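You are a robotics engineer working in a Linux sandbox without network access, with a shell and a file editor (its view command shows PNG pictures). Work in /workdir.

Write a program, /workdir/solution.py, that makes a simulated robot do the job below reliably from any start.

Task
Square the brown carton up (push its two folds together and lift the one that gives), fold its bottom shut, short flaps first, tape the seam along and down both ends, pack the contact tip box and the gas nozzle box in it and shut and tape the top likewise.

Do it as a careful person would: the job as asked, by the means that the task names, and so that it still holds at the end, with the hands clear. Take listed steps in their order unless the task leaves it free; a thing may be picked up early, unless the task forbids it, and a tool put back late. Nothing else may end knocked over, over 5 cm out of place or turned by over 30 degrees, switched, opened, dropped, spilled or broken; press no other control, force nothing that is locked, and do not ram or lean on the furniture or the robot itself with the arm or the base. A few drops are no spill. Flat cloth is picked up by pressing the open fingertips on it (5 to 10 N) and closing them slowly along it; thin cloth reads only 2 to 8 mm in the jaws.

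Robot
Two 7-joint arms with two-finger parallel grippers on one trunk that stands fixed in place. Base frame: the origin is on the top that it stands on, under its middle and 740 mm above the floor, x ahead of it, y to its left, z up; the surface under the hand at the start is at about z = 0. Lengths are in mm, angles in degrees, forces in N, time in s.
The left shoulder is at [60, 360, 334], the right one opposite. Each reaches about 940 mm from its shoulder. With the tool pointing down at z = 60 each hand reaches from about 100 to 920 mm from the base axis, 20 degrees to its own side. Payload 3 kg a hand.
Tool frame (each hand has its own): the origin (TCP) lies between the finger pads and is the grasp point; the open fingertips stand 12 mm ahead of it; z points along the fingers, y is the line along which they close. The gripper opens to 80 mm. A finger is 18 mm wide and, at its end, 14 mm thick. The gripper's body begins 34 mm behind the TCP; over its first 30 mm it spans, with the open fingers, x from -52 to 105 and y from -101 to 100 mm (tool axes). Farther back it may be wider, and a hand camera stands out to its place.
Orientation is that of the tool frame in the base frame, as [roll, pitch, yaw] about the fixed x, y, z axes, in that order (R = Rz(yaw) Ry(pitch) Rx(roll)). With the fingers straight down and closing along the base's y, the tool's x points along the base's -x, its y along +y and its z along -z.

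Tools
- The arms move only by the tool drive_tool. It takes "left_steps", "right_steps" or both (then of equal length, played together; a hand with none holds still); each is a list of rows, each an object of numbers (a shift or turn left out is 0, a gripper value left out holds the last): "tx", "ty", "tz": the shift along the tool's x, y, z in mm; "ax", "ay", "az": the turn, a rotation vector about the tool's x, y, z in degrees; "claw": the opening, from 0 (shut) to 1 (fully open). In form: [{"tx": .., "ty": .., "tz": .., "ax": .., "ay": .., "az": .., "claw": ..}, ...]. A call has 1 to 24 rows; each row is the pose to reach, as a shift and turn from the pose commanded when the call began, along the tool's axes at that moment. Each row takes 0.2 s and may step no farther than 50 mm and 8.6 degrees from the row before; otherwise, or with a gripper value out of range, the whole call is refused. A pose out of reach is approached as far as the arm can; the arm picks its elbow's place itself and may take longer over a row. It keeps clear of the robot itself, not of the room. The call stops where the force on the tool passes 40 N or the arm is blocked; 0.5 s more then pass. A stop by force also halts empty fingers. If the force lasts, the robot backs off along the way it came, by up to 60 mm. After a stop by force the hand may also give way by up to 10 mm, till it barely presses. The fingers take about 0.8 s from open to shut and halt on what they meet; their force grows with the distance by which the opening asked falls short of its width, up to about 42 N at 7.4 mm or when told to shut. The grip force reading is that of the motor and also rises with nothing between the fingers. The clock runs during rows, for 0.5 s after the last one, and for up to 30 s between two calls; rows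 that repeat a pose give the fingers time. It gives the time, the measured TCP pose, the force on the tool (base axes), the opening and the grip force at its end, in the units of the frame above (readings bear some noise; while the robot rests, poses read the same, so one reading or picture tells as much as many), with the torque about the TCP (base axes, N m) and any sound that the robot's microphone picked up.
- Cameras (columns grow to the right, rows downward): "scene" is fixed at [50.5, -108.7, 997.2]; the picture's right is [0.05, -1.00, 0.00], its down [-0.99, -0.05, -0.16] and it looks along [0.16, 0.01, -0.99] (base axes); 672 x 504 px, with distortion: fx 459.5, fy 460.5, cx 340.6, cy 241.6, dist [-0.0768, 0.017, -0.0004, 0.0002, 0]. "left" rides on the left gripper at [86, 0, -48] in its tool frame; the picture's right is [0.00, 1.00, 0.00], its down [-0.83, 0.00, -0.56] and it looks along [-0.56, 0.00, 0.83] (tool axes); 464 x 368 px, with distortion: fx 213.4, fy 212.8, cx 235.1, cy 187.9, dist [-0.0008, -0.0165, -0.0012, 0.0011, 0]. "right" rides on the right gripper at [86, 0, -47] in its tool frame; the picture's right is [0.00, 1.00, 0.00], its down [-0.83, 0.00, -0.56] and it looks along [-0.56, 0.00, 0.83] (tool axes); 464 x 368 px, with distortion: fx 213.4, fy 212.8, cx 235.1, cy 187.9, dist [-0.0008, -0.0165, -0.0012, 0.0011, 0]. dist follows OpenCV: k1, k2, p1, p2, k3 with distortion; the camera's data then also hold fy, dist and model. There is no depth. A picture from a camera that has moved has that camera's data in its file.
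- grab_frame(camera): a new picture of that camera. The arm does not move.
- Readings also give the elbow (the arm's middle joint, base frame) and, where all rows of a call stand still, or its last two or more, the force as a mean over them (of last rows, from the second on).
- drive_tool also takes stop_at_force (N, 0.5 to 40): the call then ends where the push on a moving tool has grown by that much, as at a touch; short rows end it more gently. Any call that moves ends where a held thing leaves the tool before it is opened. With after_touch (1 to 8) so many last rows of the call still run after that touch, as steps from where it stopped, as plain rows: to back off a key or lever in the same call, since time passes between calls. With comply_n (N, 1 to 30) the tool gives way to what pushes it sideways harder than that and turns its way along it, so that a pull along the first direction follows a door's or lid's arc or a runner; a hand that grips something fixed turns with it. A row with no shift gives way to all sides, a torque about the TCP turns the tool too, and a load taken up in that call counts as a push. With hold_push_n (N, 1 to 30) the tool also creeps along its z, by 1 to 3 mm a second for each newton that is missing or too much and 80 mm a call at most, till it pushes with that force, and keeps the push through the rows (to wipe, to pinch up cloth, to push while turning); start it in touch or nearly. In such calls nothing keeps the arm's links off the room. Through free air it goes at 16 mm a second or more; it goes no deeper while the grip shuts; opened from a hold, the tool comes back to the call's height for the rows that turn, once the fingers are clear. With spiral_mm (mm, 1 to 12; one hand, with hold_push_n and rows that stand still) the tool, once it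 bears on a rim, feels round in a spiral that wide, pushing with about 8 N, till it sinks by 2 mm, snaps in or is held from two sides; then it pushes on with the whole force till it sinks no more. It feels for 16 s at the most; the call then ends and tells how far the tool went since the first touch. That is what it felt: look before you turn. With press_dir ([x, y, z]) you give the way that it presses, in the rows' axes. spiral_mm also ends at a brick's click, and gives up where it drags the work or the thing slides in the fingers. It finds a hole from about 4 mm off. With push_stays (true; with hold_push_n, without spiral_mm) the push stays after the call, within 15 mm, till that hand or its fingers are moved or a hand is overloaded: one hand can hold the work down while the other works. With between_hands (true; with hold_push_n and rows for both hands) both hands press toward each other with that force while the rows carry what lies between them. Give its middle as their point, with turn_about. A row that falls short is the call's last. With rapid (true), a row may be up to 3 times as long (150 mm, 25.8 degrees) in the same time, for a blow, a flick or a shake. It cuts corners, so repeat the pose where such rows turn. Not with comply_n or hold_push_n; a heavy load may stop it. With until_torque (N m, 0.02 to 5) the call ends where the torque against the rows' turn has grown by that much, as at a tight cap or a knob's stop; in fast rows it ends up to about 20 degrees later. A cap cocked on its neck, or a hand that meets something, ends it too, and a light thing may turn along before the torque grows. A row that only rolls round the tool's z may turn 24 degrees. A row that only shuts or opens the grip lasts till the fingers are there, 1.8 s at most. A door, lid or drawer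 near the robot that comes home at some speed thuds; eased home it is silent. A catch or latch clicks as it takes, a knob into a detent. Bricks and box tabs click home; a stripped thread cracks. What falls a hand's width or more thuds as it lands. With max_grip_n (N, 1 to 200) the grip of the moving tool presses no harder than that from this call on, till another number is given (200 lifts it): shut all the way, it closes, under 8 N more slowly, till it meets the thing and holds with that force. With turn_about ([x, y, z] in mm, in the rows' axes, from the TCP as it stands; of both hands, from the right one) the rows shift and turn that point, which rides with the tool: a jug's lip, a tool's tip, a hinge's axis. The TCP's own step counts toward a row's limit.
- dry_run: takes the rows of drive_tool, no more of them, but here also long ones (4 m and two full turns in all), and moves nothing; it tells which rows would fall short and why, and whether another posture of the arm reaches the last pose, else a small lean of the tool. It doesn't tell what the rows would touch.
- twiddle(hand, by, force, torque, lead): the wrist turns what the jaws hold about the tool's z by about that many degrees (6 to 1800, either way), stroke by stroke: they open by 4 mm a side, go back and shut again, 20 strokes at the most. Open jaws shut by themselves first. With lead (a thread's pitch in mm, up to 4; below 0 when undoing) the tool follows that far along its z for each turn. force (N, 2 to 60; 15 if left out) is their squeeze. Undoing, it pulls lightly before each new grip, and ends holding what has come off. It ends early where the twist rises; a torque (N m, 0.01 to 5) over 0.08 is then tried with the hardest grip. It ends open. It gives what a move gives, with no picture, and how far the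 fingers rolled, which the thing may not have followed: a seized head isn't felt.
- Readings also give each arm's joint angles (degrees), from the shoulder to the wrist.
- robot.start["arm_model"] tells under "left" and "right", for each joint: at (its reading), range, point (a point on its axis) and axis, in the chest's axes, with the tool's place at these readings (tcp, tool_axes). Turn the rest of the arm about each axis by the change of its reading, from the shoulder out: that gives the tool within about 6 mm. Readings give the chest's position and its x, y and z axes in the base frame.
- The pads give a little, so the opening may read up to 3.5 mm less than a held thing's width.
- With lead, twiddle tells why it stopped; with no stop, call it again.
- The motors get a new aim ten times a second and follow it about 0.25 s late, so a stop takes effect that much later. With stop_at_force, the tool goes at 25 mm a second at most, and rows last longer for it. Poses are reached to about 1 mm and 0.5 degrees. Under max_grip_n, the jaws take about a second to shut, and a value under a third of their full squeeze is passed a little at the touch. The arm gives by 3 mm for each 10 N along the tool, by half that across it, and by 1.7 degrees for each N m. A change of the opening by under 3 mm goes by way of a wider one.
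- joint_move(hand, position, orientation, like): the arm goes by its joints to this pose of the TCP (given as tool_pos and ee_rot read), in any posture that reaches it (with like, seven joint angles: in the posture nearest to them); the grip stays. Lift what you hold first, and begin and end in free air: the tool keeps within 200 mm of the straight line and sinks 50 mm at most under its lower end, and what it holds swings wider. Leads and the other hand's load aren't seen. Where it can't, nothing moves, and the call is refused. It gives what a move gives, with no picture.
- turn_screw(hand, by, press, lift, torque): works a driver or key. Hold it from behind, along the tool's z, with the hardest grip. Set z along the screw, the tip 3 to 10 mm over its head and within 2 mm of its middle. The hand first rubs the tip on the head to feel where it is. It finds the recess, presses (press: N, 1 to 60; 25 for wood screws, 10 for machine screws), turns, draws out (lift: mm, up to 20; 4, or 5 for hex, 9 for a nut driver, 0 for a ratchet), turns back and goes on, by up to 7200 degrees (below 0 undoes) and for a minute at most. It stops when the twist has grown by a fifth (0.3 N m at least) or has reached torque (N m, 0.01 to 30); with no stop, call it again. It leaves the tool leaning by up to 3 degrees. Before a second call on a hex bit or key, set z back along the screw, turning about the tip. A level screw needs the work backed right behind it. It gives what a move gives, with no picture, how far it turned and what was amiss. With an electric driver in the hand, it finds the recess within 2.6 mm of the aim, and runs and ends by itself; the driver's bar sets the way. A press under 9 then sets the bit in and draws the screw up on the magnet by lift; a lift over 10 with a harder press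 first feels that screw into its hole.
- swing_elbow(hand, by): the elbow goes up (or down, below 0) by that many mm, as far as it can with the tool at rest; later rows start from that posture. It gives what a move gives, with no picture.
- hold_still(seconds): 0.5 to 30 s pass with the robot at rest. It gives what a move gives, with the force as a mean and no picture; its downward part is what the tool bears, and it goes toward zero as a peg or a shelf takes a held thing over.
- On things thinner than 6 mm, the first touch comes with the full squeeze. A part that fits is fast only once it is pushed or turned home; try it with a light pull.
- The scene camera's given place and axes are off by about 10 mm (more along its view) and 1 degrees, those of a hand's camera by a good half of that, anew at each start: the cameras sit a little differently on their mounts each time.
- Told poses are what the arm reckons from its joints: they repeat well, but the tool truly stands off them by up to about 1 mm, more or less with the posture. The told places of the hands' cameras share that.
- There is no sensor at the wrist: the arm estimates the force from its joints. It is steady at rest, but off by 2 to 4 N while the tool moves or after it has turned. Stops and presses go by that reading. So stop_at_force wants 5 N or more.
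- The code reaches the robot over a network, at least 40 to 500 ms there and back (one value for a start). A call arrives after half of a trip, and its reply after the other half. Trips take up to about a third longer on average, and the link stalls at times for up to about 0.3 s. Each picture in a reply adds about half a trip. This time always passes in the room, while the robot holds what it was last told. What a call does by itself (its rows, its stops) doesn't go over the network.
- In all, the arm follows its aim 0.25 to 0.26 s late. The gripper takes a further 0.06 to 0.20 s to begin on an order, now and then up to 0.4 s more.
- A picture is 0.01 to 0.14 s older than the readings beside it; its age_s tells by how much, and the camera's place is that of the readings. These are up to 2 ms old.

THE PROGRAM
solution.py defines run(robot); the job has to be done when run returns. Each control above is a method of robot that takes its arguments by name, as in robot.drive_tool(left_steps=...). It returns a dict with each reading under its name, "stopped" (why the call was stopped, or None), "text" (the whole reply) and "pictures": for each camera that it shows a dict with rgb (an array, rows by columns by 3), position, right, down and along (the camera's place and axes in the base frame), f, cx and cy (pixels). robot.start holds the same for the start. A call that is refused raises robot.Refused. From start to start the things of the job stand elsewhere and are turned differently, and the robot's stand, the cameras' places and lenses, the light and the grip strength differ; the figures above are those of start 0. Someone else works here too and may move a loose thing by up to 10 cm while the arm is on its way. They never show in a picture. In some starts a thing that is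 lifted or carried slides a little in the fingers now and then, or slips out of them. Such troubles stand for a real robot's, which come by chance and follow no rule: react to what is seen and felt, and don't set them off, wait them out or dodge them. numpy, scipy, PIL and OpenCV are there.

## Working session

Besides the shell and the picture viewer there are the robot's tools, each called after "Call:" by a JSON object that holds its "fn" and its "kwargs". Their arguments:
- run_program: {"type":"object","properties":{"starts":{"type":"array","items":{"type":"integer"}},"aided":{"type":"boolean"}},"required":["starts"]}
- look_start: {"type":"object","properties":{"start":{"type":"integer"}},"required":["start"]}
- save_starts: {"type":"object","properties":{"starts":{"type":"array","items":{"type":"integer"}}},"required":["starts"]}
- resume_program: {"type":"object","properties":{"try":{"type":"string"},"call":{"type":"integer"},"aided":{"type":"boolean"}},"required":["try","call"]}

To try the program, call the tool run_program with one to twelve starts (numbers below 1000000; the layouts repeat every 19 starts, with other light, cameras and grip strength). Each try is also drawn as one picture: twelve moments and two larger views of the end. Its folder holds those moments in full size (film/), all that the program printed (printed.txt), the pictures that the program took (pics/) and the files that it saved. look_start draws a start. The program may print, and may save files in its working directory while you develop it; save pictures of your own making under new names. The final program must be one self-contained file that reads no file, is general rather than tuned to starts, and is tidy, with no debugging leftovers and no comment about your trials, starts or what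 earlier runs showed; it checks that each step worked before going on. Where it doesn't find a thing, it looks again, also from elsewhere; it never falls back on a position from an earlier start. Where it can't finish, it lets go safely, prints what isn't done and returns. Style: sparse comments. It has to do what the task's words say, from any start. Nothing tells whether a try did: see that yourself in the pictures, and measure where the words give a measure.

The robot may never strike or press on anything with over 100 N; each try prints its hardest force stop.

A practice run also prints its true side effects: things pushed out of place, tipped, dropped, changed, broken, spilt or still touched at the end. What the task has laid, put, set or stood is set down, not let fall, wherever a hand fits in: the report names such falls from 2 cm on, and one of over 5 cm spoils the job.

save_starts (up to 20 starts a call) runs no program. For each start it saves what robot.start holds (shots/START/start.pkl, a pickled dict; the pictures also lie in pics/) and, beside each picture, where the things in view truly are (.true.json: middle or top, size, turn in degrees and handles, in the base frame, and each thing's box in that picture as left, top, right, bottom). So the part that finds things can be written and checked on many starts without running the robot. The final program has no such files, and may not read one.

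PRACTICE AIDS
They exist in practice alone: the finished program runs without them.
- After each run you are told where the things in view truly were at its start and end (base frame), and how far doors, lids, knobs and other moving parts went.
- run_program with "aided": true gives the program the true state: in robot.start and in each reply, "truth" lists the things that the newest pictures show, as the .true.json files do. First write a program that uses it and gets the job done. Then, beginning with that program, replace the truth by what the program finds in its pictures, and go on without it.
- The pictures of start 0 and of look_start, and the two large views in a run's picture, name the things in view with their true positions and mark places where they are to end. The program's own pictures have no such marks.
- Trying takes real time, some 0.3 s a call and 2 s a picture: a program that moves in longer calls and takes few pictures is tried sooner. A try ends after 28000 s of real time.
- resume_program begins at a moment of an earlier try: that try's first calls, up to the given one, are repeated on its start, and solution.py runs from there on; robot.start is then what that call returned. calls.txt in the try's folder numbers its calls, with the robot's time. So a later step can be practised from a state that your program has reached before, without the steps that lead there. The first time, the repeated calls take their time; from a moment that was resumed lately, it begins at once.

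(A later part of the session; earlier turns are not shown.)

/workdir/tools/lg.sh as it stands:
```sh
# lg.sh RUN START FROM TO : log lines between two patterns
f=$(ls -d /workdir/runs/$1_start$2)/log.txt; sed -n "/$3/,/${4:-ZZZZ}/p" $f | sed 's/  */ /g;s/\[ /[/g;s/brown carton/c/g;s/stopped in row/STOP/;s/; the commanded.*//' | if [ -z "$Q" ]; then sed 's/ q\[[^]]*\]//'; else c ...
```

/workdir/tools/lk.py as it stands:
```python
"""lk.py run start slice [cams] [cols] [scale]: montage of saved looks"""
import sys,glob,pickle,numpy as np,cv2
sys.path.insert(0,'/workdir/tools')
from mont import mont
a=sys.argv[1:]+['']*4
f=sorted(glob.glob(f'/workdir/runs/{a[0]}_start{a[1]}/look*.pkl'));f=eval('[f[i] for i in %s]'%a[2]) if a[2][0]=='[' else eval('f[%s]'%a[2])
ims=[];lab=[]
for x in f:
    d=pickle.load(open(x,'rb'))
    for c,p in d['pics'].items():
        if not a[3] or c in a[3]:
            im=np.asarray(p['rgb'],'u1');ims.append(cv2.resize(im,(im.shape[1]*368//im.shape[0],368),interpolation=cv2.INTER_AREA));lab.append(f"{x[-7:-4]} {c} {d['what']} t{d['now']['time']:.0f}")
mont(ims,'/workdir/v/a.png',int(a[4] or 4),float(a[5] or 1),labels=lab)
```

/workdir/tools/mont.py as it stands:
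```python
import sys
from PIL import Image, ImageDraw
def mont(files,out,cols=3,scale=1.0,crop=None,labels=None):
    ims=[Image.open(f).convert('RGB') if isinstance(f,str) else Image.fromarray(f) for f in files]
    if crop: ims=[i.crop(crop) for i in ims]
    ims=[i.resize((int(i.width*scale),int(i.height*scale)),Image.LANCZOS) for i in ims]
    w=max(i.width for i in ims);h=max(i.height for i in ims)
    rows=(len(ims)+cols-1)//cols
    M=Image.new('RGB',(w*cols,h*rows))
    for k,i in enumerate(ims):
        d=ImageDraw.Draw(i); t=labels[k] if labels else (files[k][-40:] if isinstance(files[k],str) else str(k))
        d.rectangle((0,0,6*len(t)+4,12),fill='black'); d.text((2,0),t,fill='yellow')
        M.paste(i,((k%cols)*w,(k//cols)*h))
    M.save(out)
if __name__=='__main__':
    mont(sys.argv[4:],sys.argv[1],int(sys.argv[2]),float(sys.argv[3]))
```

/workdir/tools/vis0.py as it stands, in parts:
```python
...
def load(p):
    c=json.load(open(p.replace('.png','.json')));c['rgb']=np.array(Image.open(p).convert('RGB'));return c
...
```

```bash
cd /workdir; grep -h ===== runs/043_start2/log.txt | cut -c6- | tr '\n' ';'; echo; Q=1 W=200 bash tools/lg.sh 043 1 "tape_script" | grep -v "^ *File\|^ *\^\|^ *~" | sed -n '1p;10,20p'; Q=1 W=200 bash tools/lg.sh 043 13 "tape the top" | grep -v "^ *File\|^ *\^\|^ *~" | grep -A22 tape_script | sed -n '1p;12,22p'; echo; bash tools/lg.sh 043 2 "tape the top" "put_script" | tail -18;  bash tools/lg.sh 043 7 "make room" | grep -A3 ">" | tail -8
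```

```text
 find the things 0 18:20:03; bring the tape gun over 0 18:20:03; make room 43 18:20:56; square the carton 111 18:22:10; stand it bottom up 206 18:24:11; fold the bottom 247 18:25:01; tape the bottom 368 18:27:07; stand it upright 489 18:30:53; pack the boxes 538 18:32:22; fold the top 618 18:34:52; tape the top 739 18:38:26; put the tape gun back 872 18:44:03;
 > tape_script [-20, 25] 14 l[-19 -5 22 140 7 123 -182] m27 c54 r[-41 74 104 146 -76 60 16] m25 c25 0.6s
324 l p[265 270 299] lag[-0.2 1.7 0.3] 1.0d F[-3 2 -6] w22 q[-10 -2 19 139 14 120 -175] 
326 l p[265 268 344] lag[-0.1 0.6 -0. ] 0.9d F[-2 1 -5] w22 q[-16 -7 25 136 16 127 -175] 
331 l p[267 212 364] lag[-0.6 0.2 0.1] 0.3d F[-2 -2 -6] w22 q[-12 -6 29 132 22 129 -155] 
333 l p[268 196 363] lag[0.3 0.3 1.1] 0.2d F[-3 -3 -2] w22 q[-11 -4 30 131 24 128 -152] heard:rip
334 l p[269 177 363] lag[0.2 -0.1 2.7] 0.4d F[-1 1 7] w22 q[-10 -3 31 130 26 128 -150] 
336 FAIL r p[259 60 206] lag[0. 0. 0.] 0.0d F[-1 1 -2] w40 q[-33 63 97 146 -83 61 5] STOP 8 (right hand): the force on the tool passed its limit at 40 N (the readings are
REFUSED joint_move right [-37. 64. 112. 142. -69. 70. -0.] it found no way there; nothing moved
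338 FAIL r p[261 61 240] lag[0. 0. 0.] 0.0d F[-2 1 -2] w40 q[-35 63 102 146 -78 63 4] STOP 3 (left hand): the force on the tool passed its limit at 40 N (the readings are heard:rip
Traceback (most recent call last):
731 l p[299 198 297] lag[1. 0.5 2.8] 0.5d F[5 5 5] w22 q[11 7 8 128 20 121 -154] heard:rip
732 l p[299 180 297] lag[0.9 0.2 3.2] 0.6d F[5 4 7] w22 q[12 8 9 127 22 120 -153] heard:rip
734 FAIL r p[284 65 139] lag[0. 0. 0.] 0.0d F[-1 -1 0] w40 q[-22 35 75 144 -74 30 3] STOP 7 (left hand): the force on the tool passed its limit at 40 N (the readings are 
REFUSED joint_move right [-26. 37. 77. 140. -69. 33. -7.] it found no way there; nothing moved
736 FAIL r p[301 63 144] lag[0. 0. 0.] 0.0d F[-2 1 0] w40 q[-23 34 76 143 -74 30 1] STOP 4 (right hand): the force on the tool passed its limit at 40 N (the readings are
Traceback (most recent call last):

792 l p[277 269 230] lag[0.2 0.7 -0.4] 1.4d F[1 8 -1] w22 
795 l p[277 269 276] lag[-0.3 0.6 -0.5] 1.3d F[1 8 -1] w22 heard:snap, rip
800 l p[278 212 296] lag[0.4 -0.2 -0. ] 0.1d F[2 2 -1] w22 heard:rip
802 l p[278 196 297] lag[1. -0.7 2.4] 0.2d F[0 4 7] w22 
803 l p[278 178 296] lag[0.5 -0.1 2.8] 0.3d F[0 4 10] w22 heard:rip
807 r p[210 90 144] lag[-0.4 0.4 0.3] 0.2d F[0 0 2] w40 
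808 r p[210 89 118] lag[-0.5 0. -0.4] 0.3d F[-2 1 3] w80 
810 r p[210 90 109] lag[-0.2 0.7 4.4] 0.5d F[0 -1 16] w80 
 gun slip [0.3 -0.5 -0.4] -0 deg
820 l p[278 -120 224] lag[0.4 0.5 -0.1] 0.5d F[2 3 3] w22 heard:rip, rip
 gun slip [-0.5 -0.3 -0.3] 0 deg
826 l p[279 -166 185] lag[0.7 -1.1 0.5] 0.5d F[1 -3 1] w22 heard:rip, rip
828 l p[279 -165 179] lag[0.7 -1.1 0.5] 0.8d F[2 -2 0] w22 
830 l p[278 -165 146] lag[0.3 -1.5 -0.2] 0.9d F[2 -4 0] w22 heard:rip, snap, rip
832 l p[278 -192 146] lag[-0. 0.1 -0.6] 0.4d F[3 2 -1] w22 
834 l p[279 -140 306] lag[0.7 0. -0.1] 0.1d F[1 2 -2] w22 heard:snap
836 r p[197 89 188] lag[-0.2 -0.3 0. ] 0.2d F[-1 1 -1] w80 
 > put_script ['left'] 16 l[-10 26 33 127 -46 51 -32] m47 c71 0.0s
 > pick_script ['gas nozzle box', 'right', 61] -4 r[-27 24 80 171 149 26 -26] m3 c-11 0.0s
Traceback (most recent call last):
 File "<string>", line 188, in trial
 File "/workdir/src/e_job.py", line 197, in clear_bench
 self.shift(name, ARMS, self.box_holds(name), spots)
 ~~~~~~~~~~^^^^^^^^^^^^^^^^^^^^^^^^^^^^^^^^^^^^^^^^^
--
<run_path>.Trouble: the arms cannot follow the planned move
```

```bash
cd /workdir; python3 - <<'E'
import pickle,glob
for f in sorted(glob.glob('runs/043_start2/look*.pkl')):
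    d=pickle.load(open(f,'rb'));print(f[-7:-4],d['what'][:9],d['stance'][:3],round(d['now']['time']),end=' | ')
E
```

```text
001 red tape  fla 16 | 002 hold fla 36 | 003 gas nozzl fla 56 | 004 hold fla 74 | 005 contact t fla 93 | 006 hold fla 104 | 007 brown car fla 119 | 008 brown car fla 143 | 009 brown car fla 162 | 010 brown car lyi 206 | 011 brown car lyi 218 | 012 brown car bot 247 | 013 brown car bot 255 | 014 brown car bot 272 | 015 brown car bot 277 | 016 brown car bot 292 | 017 brown car bot 335 | 018 brown car bot 346 | 019 brown car bot 368 | 020 red tape  bot 386 | 021 hold bot 405 | 022 hold bot 434 | 023 hold bot 444 | 024 hold bot 474 | 025 brown car bot 489 | 026 brown car bot 508 | 027 brown car upr 538 | 028 contact t upr 554 | 029 hold upr 569 | 030 gas nozzl upr 587 | 031 hold upr 605 | 032 brown car upr 618 | 033 brown car upr 630 | 034 brown car upr 648 | 035 brown car upr 654 | 036 brown car upr 670 | 037 brown car upr 716 | 038 brown car upr 722 | 039 brown car upr 739 | 040 red tape  upr 756 | 041 hold upr 781 | 042 hold upr 810 | 043 hold upr 820 | 044 hold upr 854 | 045 brown car upr 872 | 046 red tape  upr 872 | 047 red tape  upr 891 | 
```

```bash
cd /workdir; python3 tools/lk.py 043 2 "[24,44]" "" 3 1.15; bash tools/lg.sh 043 2 "tape the bottom" "put_script" | grep -E "heard"; echo; bash tools/lg.sh 043 13 "tape the bottom" "put_script" | tail -22
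```

```text
418 l p[272 260 344] lag[0.4 1. -0.5] 1.2d F[3 9 -3] w22 heard:rip
424 l p[275 202 364] lag[0.4 0.1 0.1] 0.2d F[5 7 0] w22 heard:rip
427 l p[277 168 366] lag[1.1 0. 3.1] 0.2d F[3 6 8] w22 heard:rip
444 l p[293 -130 292] lag[0.2 0.1 -0.3] 0.9d F[4 4 3] w22 heard:rip, rip
450 l p[296 -175 254] lag[0.3 -1.1 0.6] 0.6d F[4 -1 1] w22 heard:rip, rip
453 l p[296 -174 216] lag[0.8 -1.1 0.5] 0.9d F[5 0 0] w22 heard:rip
458 l p[294 -150 375] lag[0.3 -0.5 -0.1] 0.2d F[3 5 -1] w22 heard:snap

364 r p[298 73 189] lag[0.4 1.1 3.4] 0.2d F[-1 0 8] w55 
365 r p[298 73 178] lag[0.6 0.7 5. ] 0.3d F[-2 0 13] w40 
367 l p[291 298 298] lag[-0.7 0.2 -0.4] 0.1d F[3 0 -6] w22 
369 l p[293 282 299] lag[0.3 0.5 0.1] 1.2d F[2 4 -7] w22 
369 l p[293 282 299] lag[0.3 1.1 0.1] 1.2d F[2 4 -7] w22 
372 l p[292 282 344] lag[-0.3 0.8 -0.3] 1.3d F[0 3 -7] w22 heard:rip
377 l p[294 225 364] lag[-0.1 0.3 0.2] 0.3d F[1 0 -7] w22 heard:rip
379 l p[295 209 365] lag[0.3 0.2 2.9] 0.6d F[1 1 4] w22 
380 l p[295 191 365] lag[0.1 0.7 3. ] 0.6d F[0 1 8] w22 heard:rip
384 r p[231 101 212] lag[0.4 0.9 0.2] 0.1d F[-3 2 1] w40 
385 r p[230 101 186] lag[-0.2 1. -0.3] 0.1d F[-3 1 1] w80 
387 r p[230 101 178] lag[0.2 1. 5.2] 0.6d F[-2 -4 19] w80 
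 gun slip [0.2 -0.2 -0. ] 0 deg
396 l p[304 -108 292] lag[0.1 0.6 0.2] 0.4d F[-1 -2 -1] w22 heard:rip, rip, rip
 gun slip [-0.1 0.4 -0.3] -0 deg
402 l p[304 -153 253] lag[-0.4 -0.4 -0.5] 0.7d F[-2 -3 -5] w22 heard:rip
403 l p[305 -153 248] lag[-0. -1.3 0.4] 0.7d F[-1 -5 -5] w22 heard:rip
405 l p[305 -152 216] lag[0.3 -1.1 0.7] 0.8d F[-1 -7 -4] w22 heard:rip
407 l p[306 -180 214] lag[-0. -0.1 -0.7] 0.3d F[-1 0 -6] w22 
409 l p[304 -127 375] lag[-0.2 0.5 -0.3] 0.2d F[0 -1 -7] w22 heard:snap
411 r p[217 100 256] lag[-0.2 0.3 -0.5] 0.1d F[-3 3 -1] w80 
 > put_script ['left'] 14 l[73 61 -82 153 69 62 -80] m21 c75 0.0s
```

View /workdir/v/a.png

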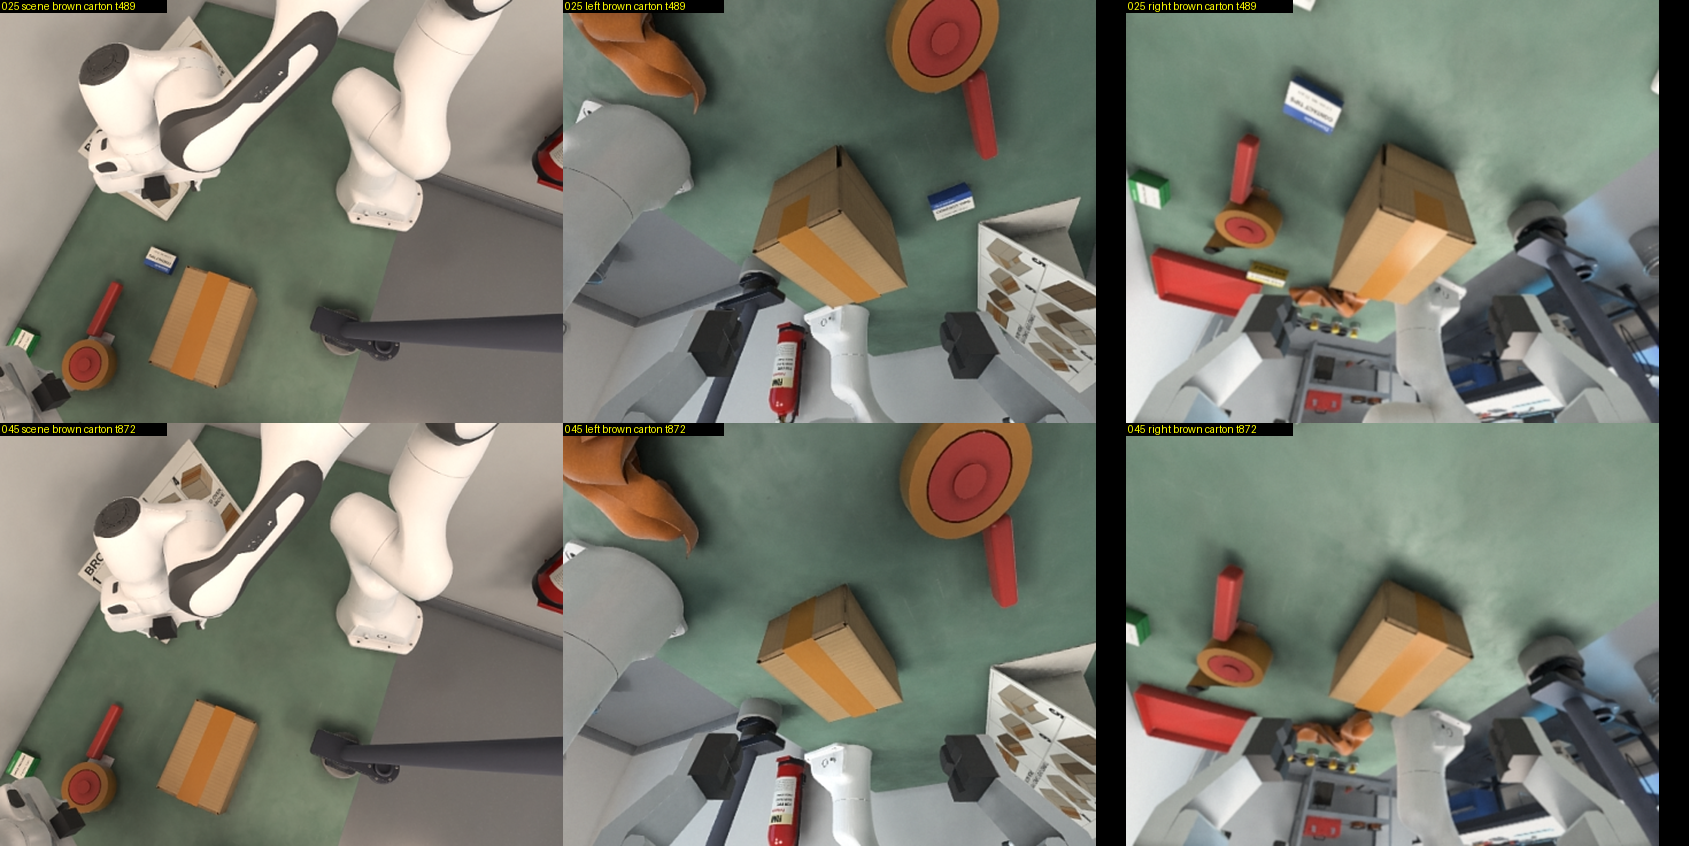

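```bash
cd /workdir; wc -l src/*.py tools/*.py; ls runs | tail -30
```

```text
  225 src/a_motion.py
  273 src/b_arms.py
   47 src/d_eyes.py
  488 src/e_job.py
    8 tools/chk.py
  202 tools/dev.py
   70 tools/kin.py
   14 tools/last.py
   11 tools/layouts.py
   14 tools/lib0.py
   88 tools/lib1.py
   13 tools/lk.py
   16 tools/mont.py
   45 tools/plan.py
   47 tools/rob.py
   27 tools/vis0.py
 1588 total
032_start7
033_start7
034_start7
035_start7
036_start7
037_start2
037_start7
038_start10
038_start12
038_start14
038_start15
038_start18
038_start3
038_start5
038_start6
039_start0
039_start1
039_start13
039_start2
039_start7
040_start13
041_start13
042_start1
042_start13
042_start2
042_start7
043_start1
043_start13
043_start2
043_start7
```

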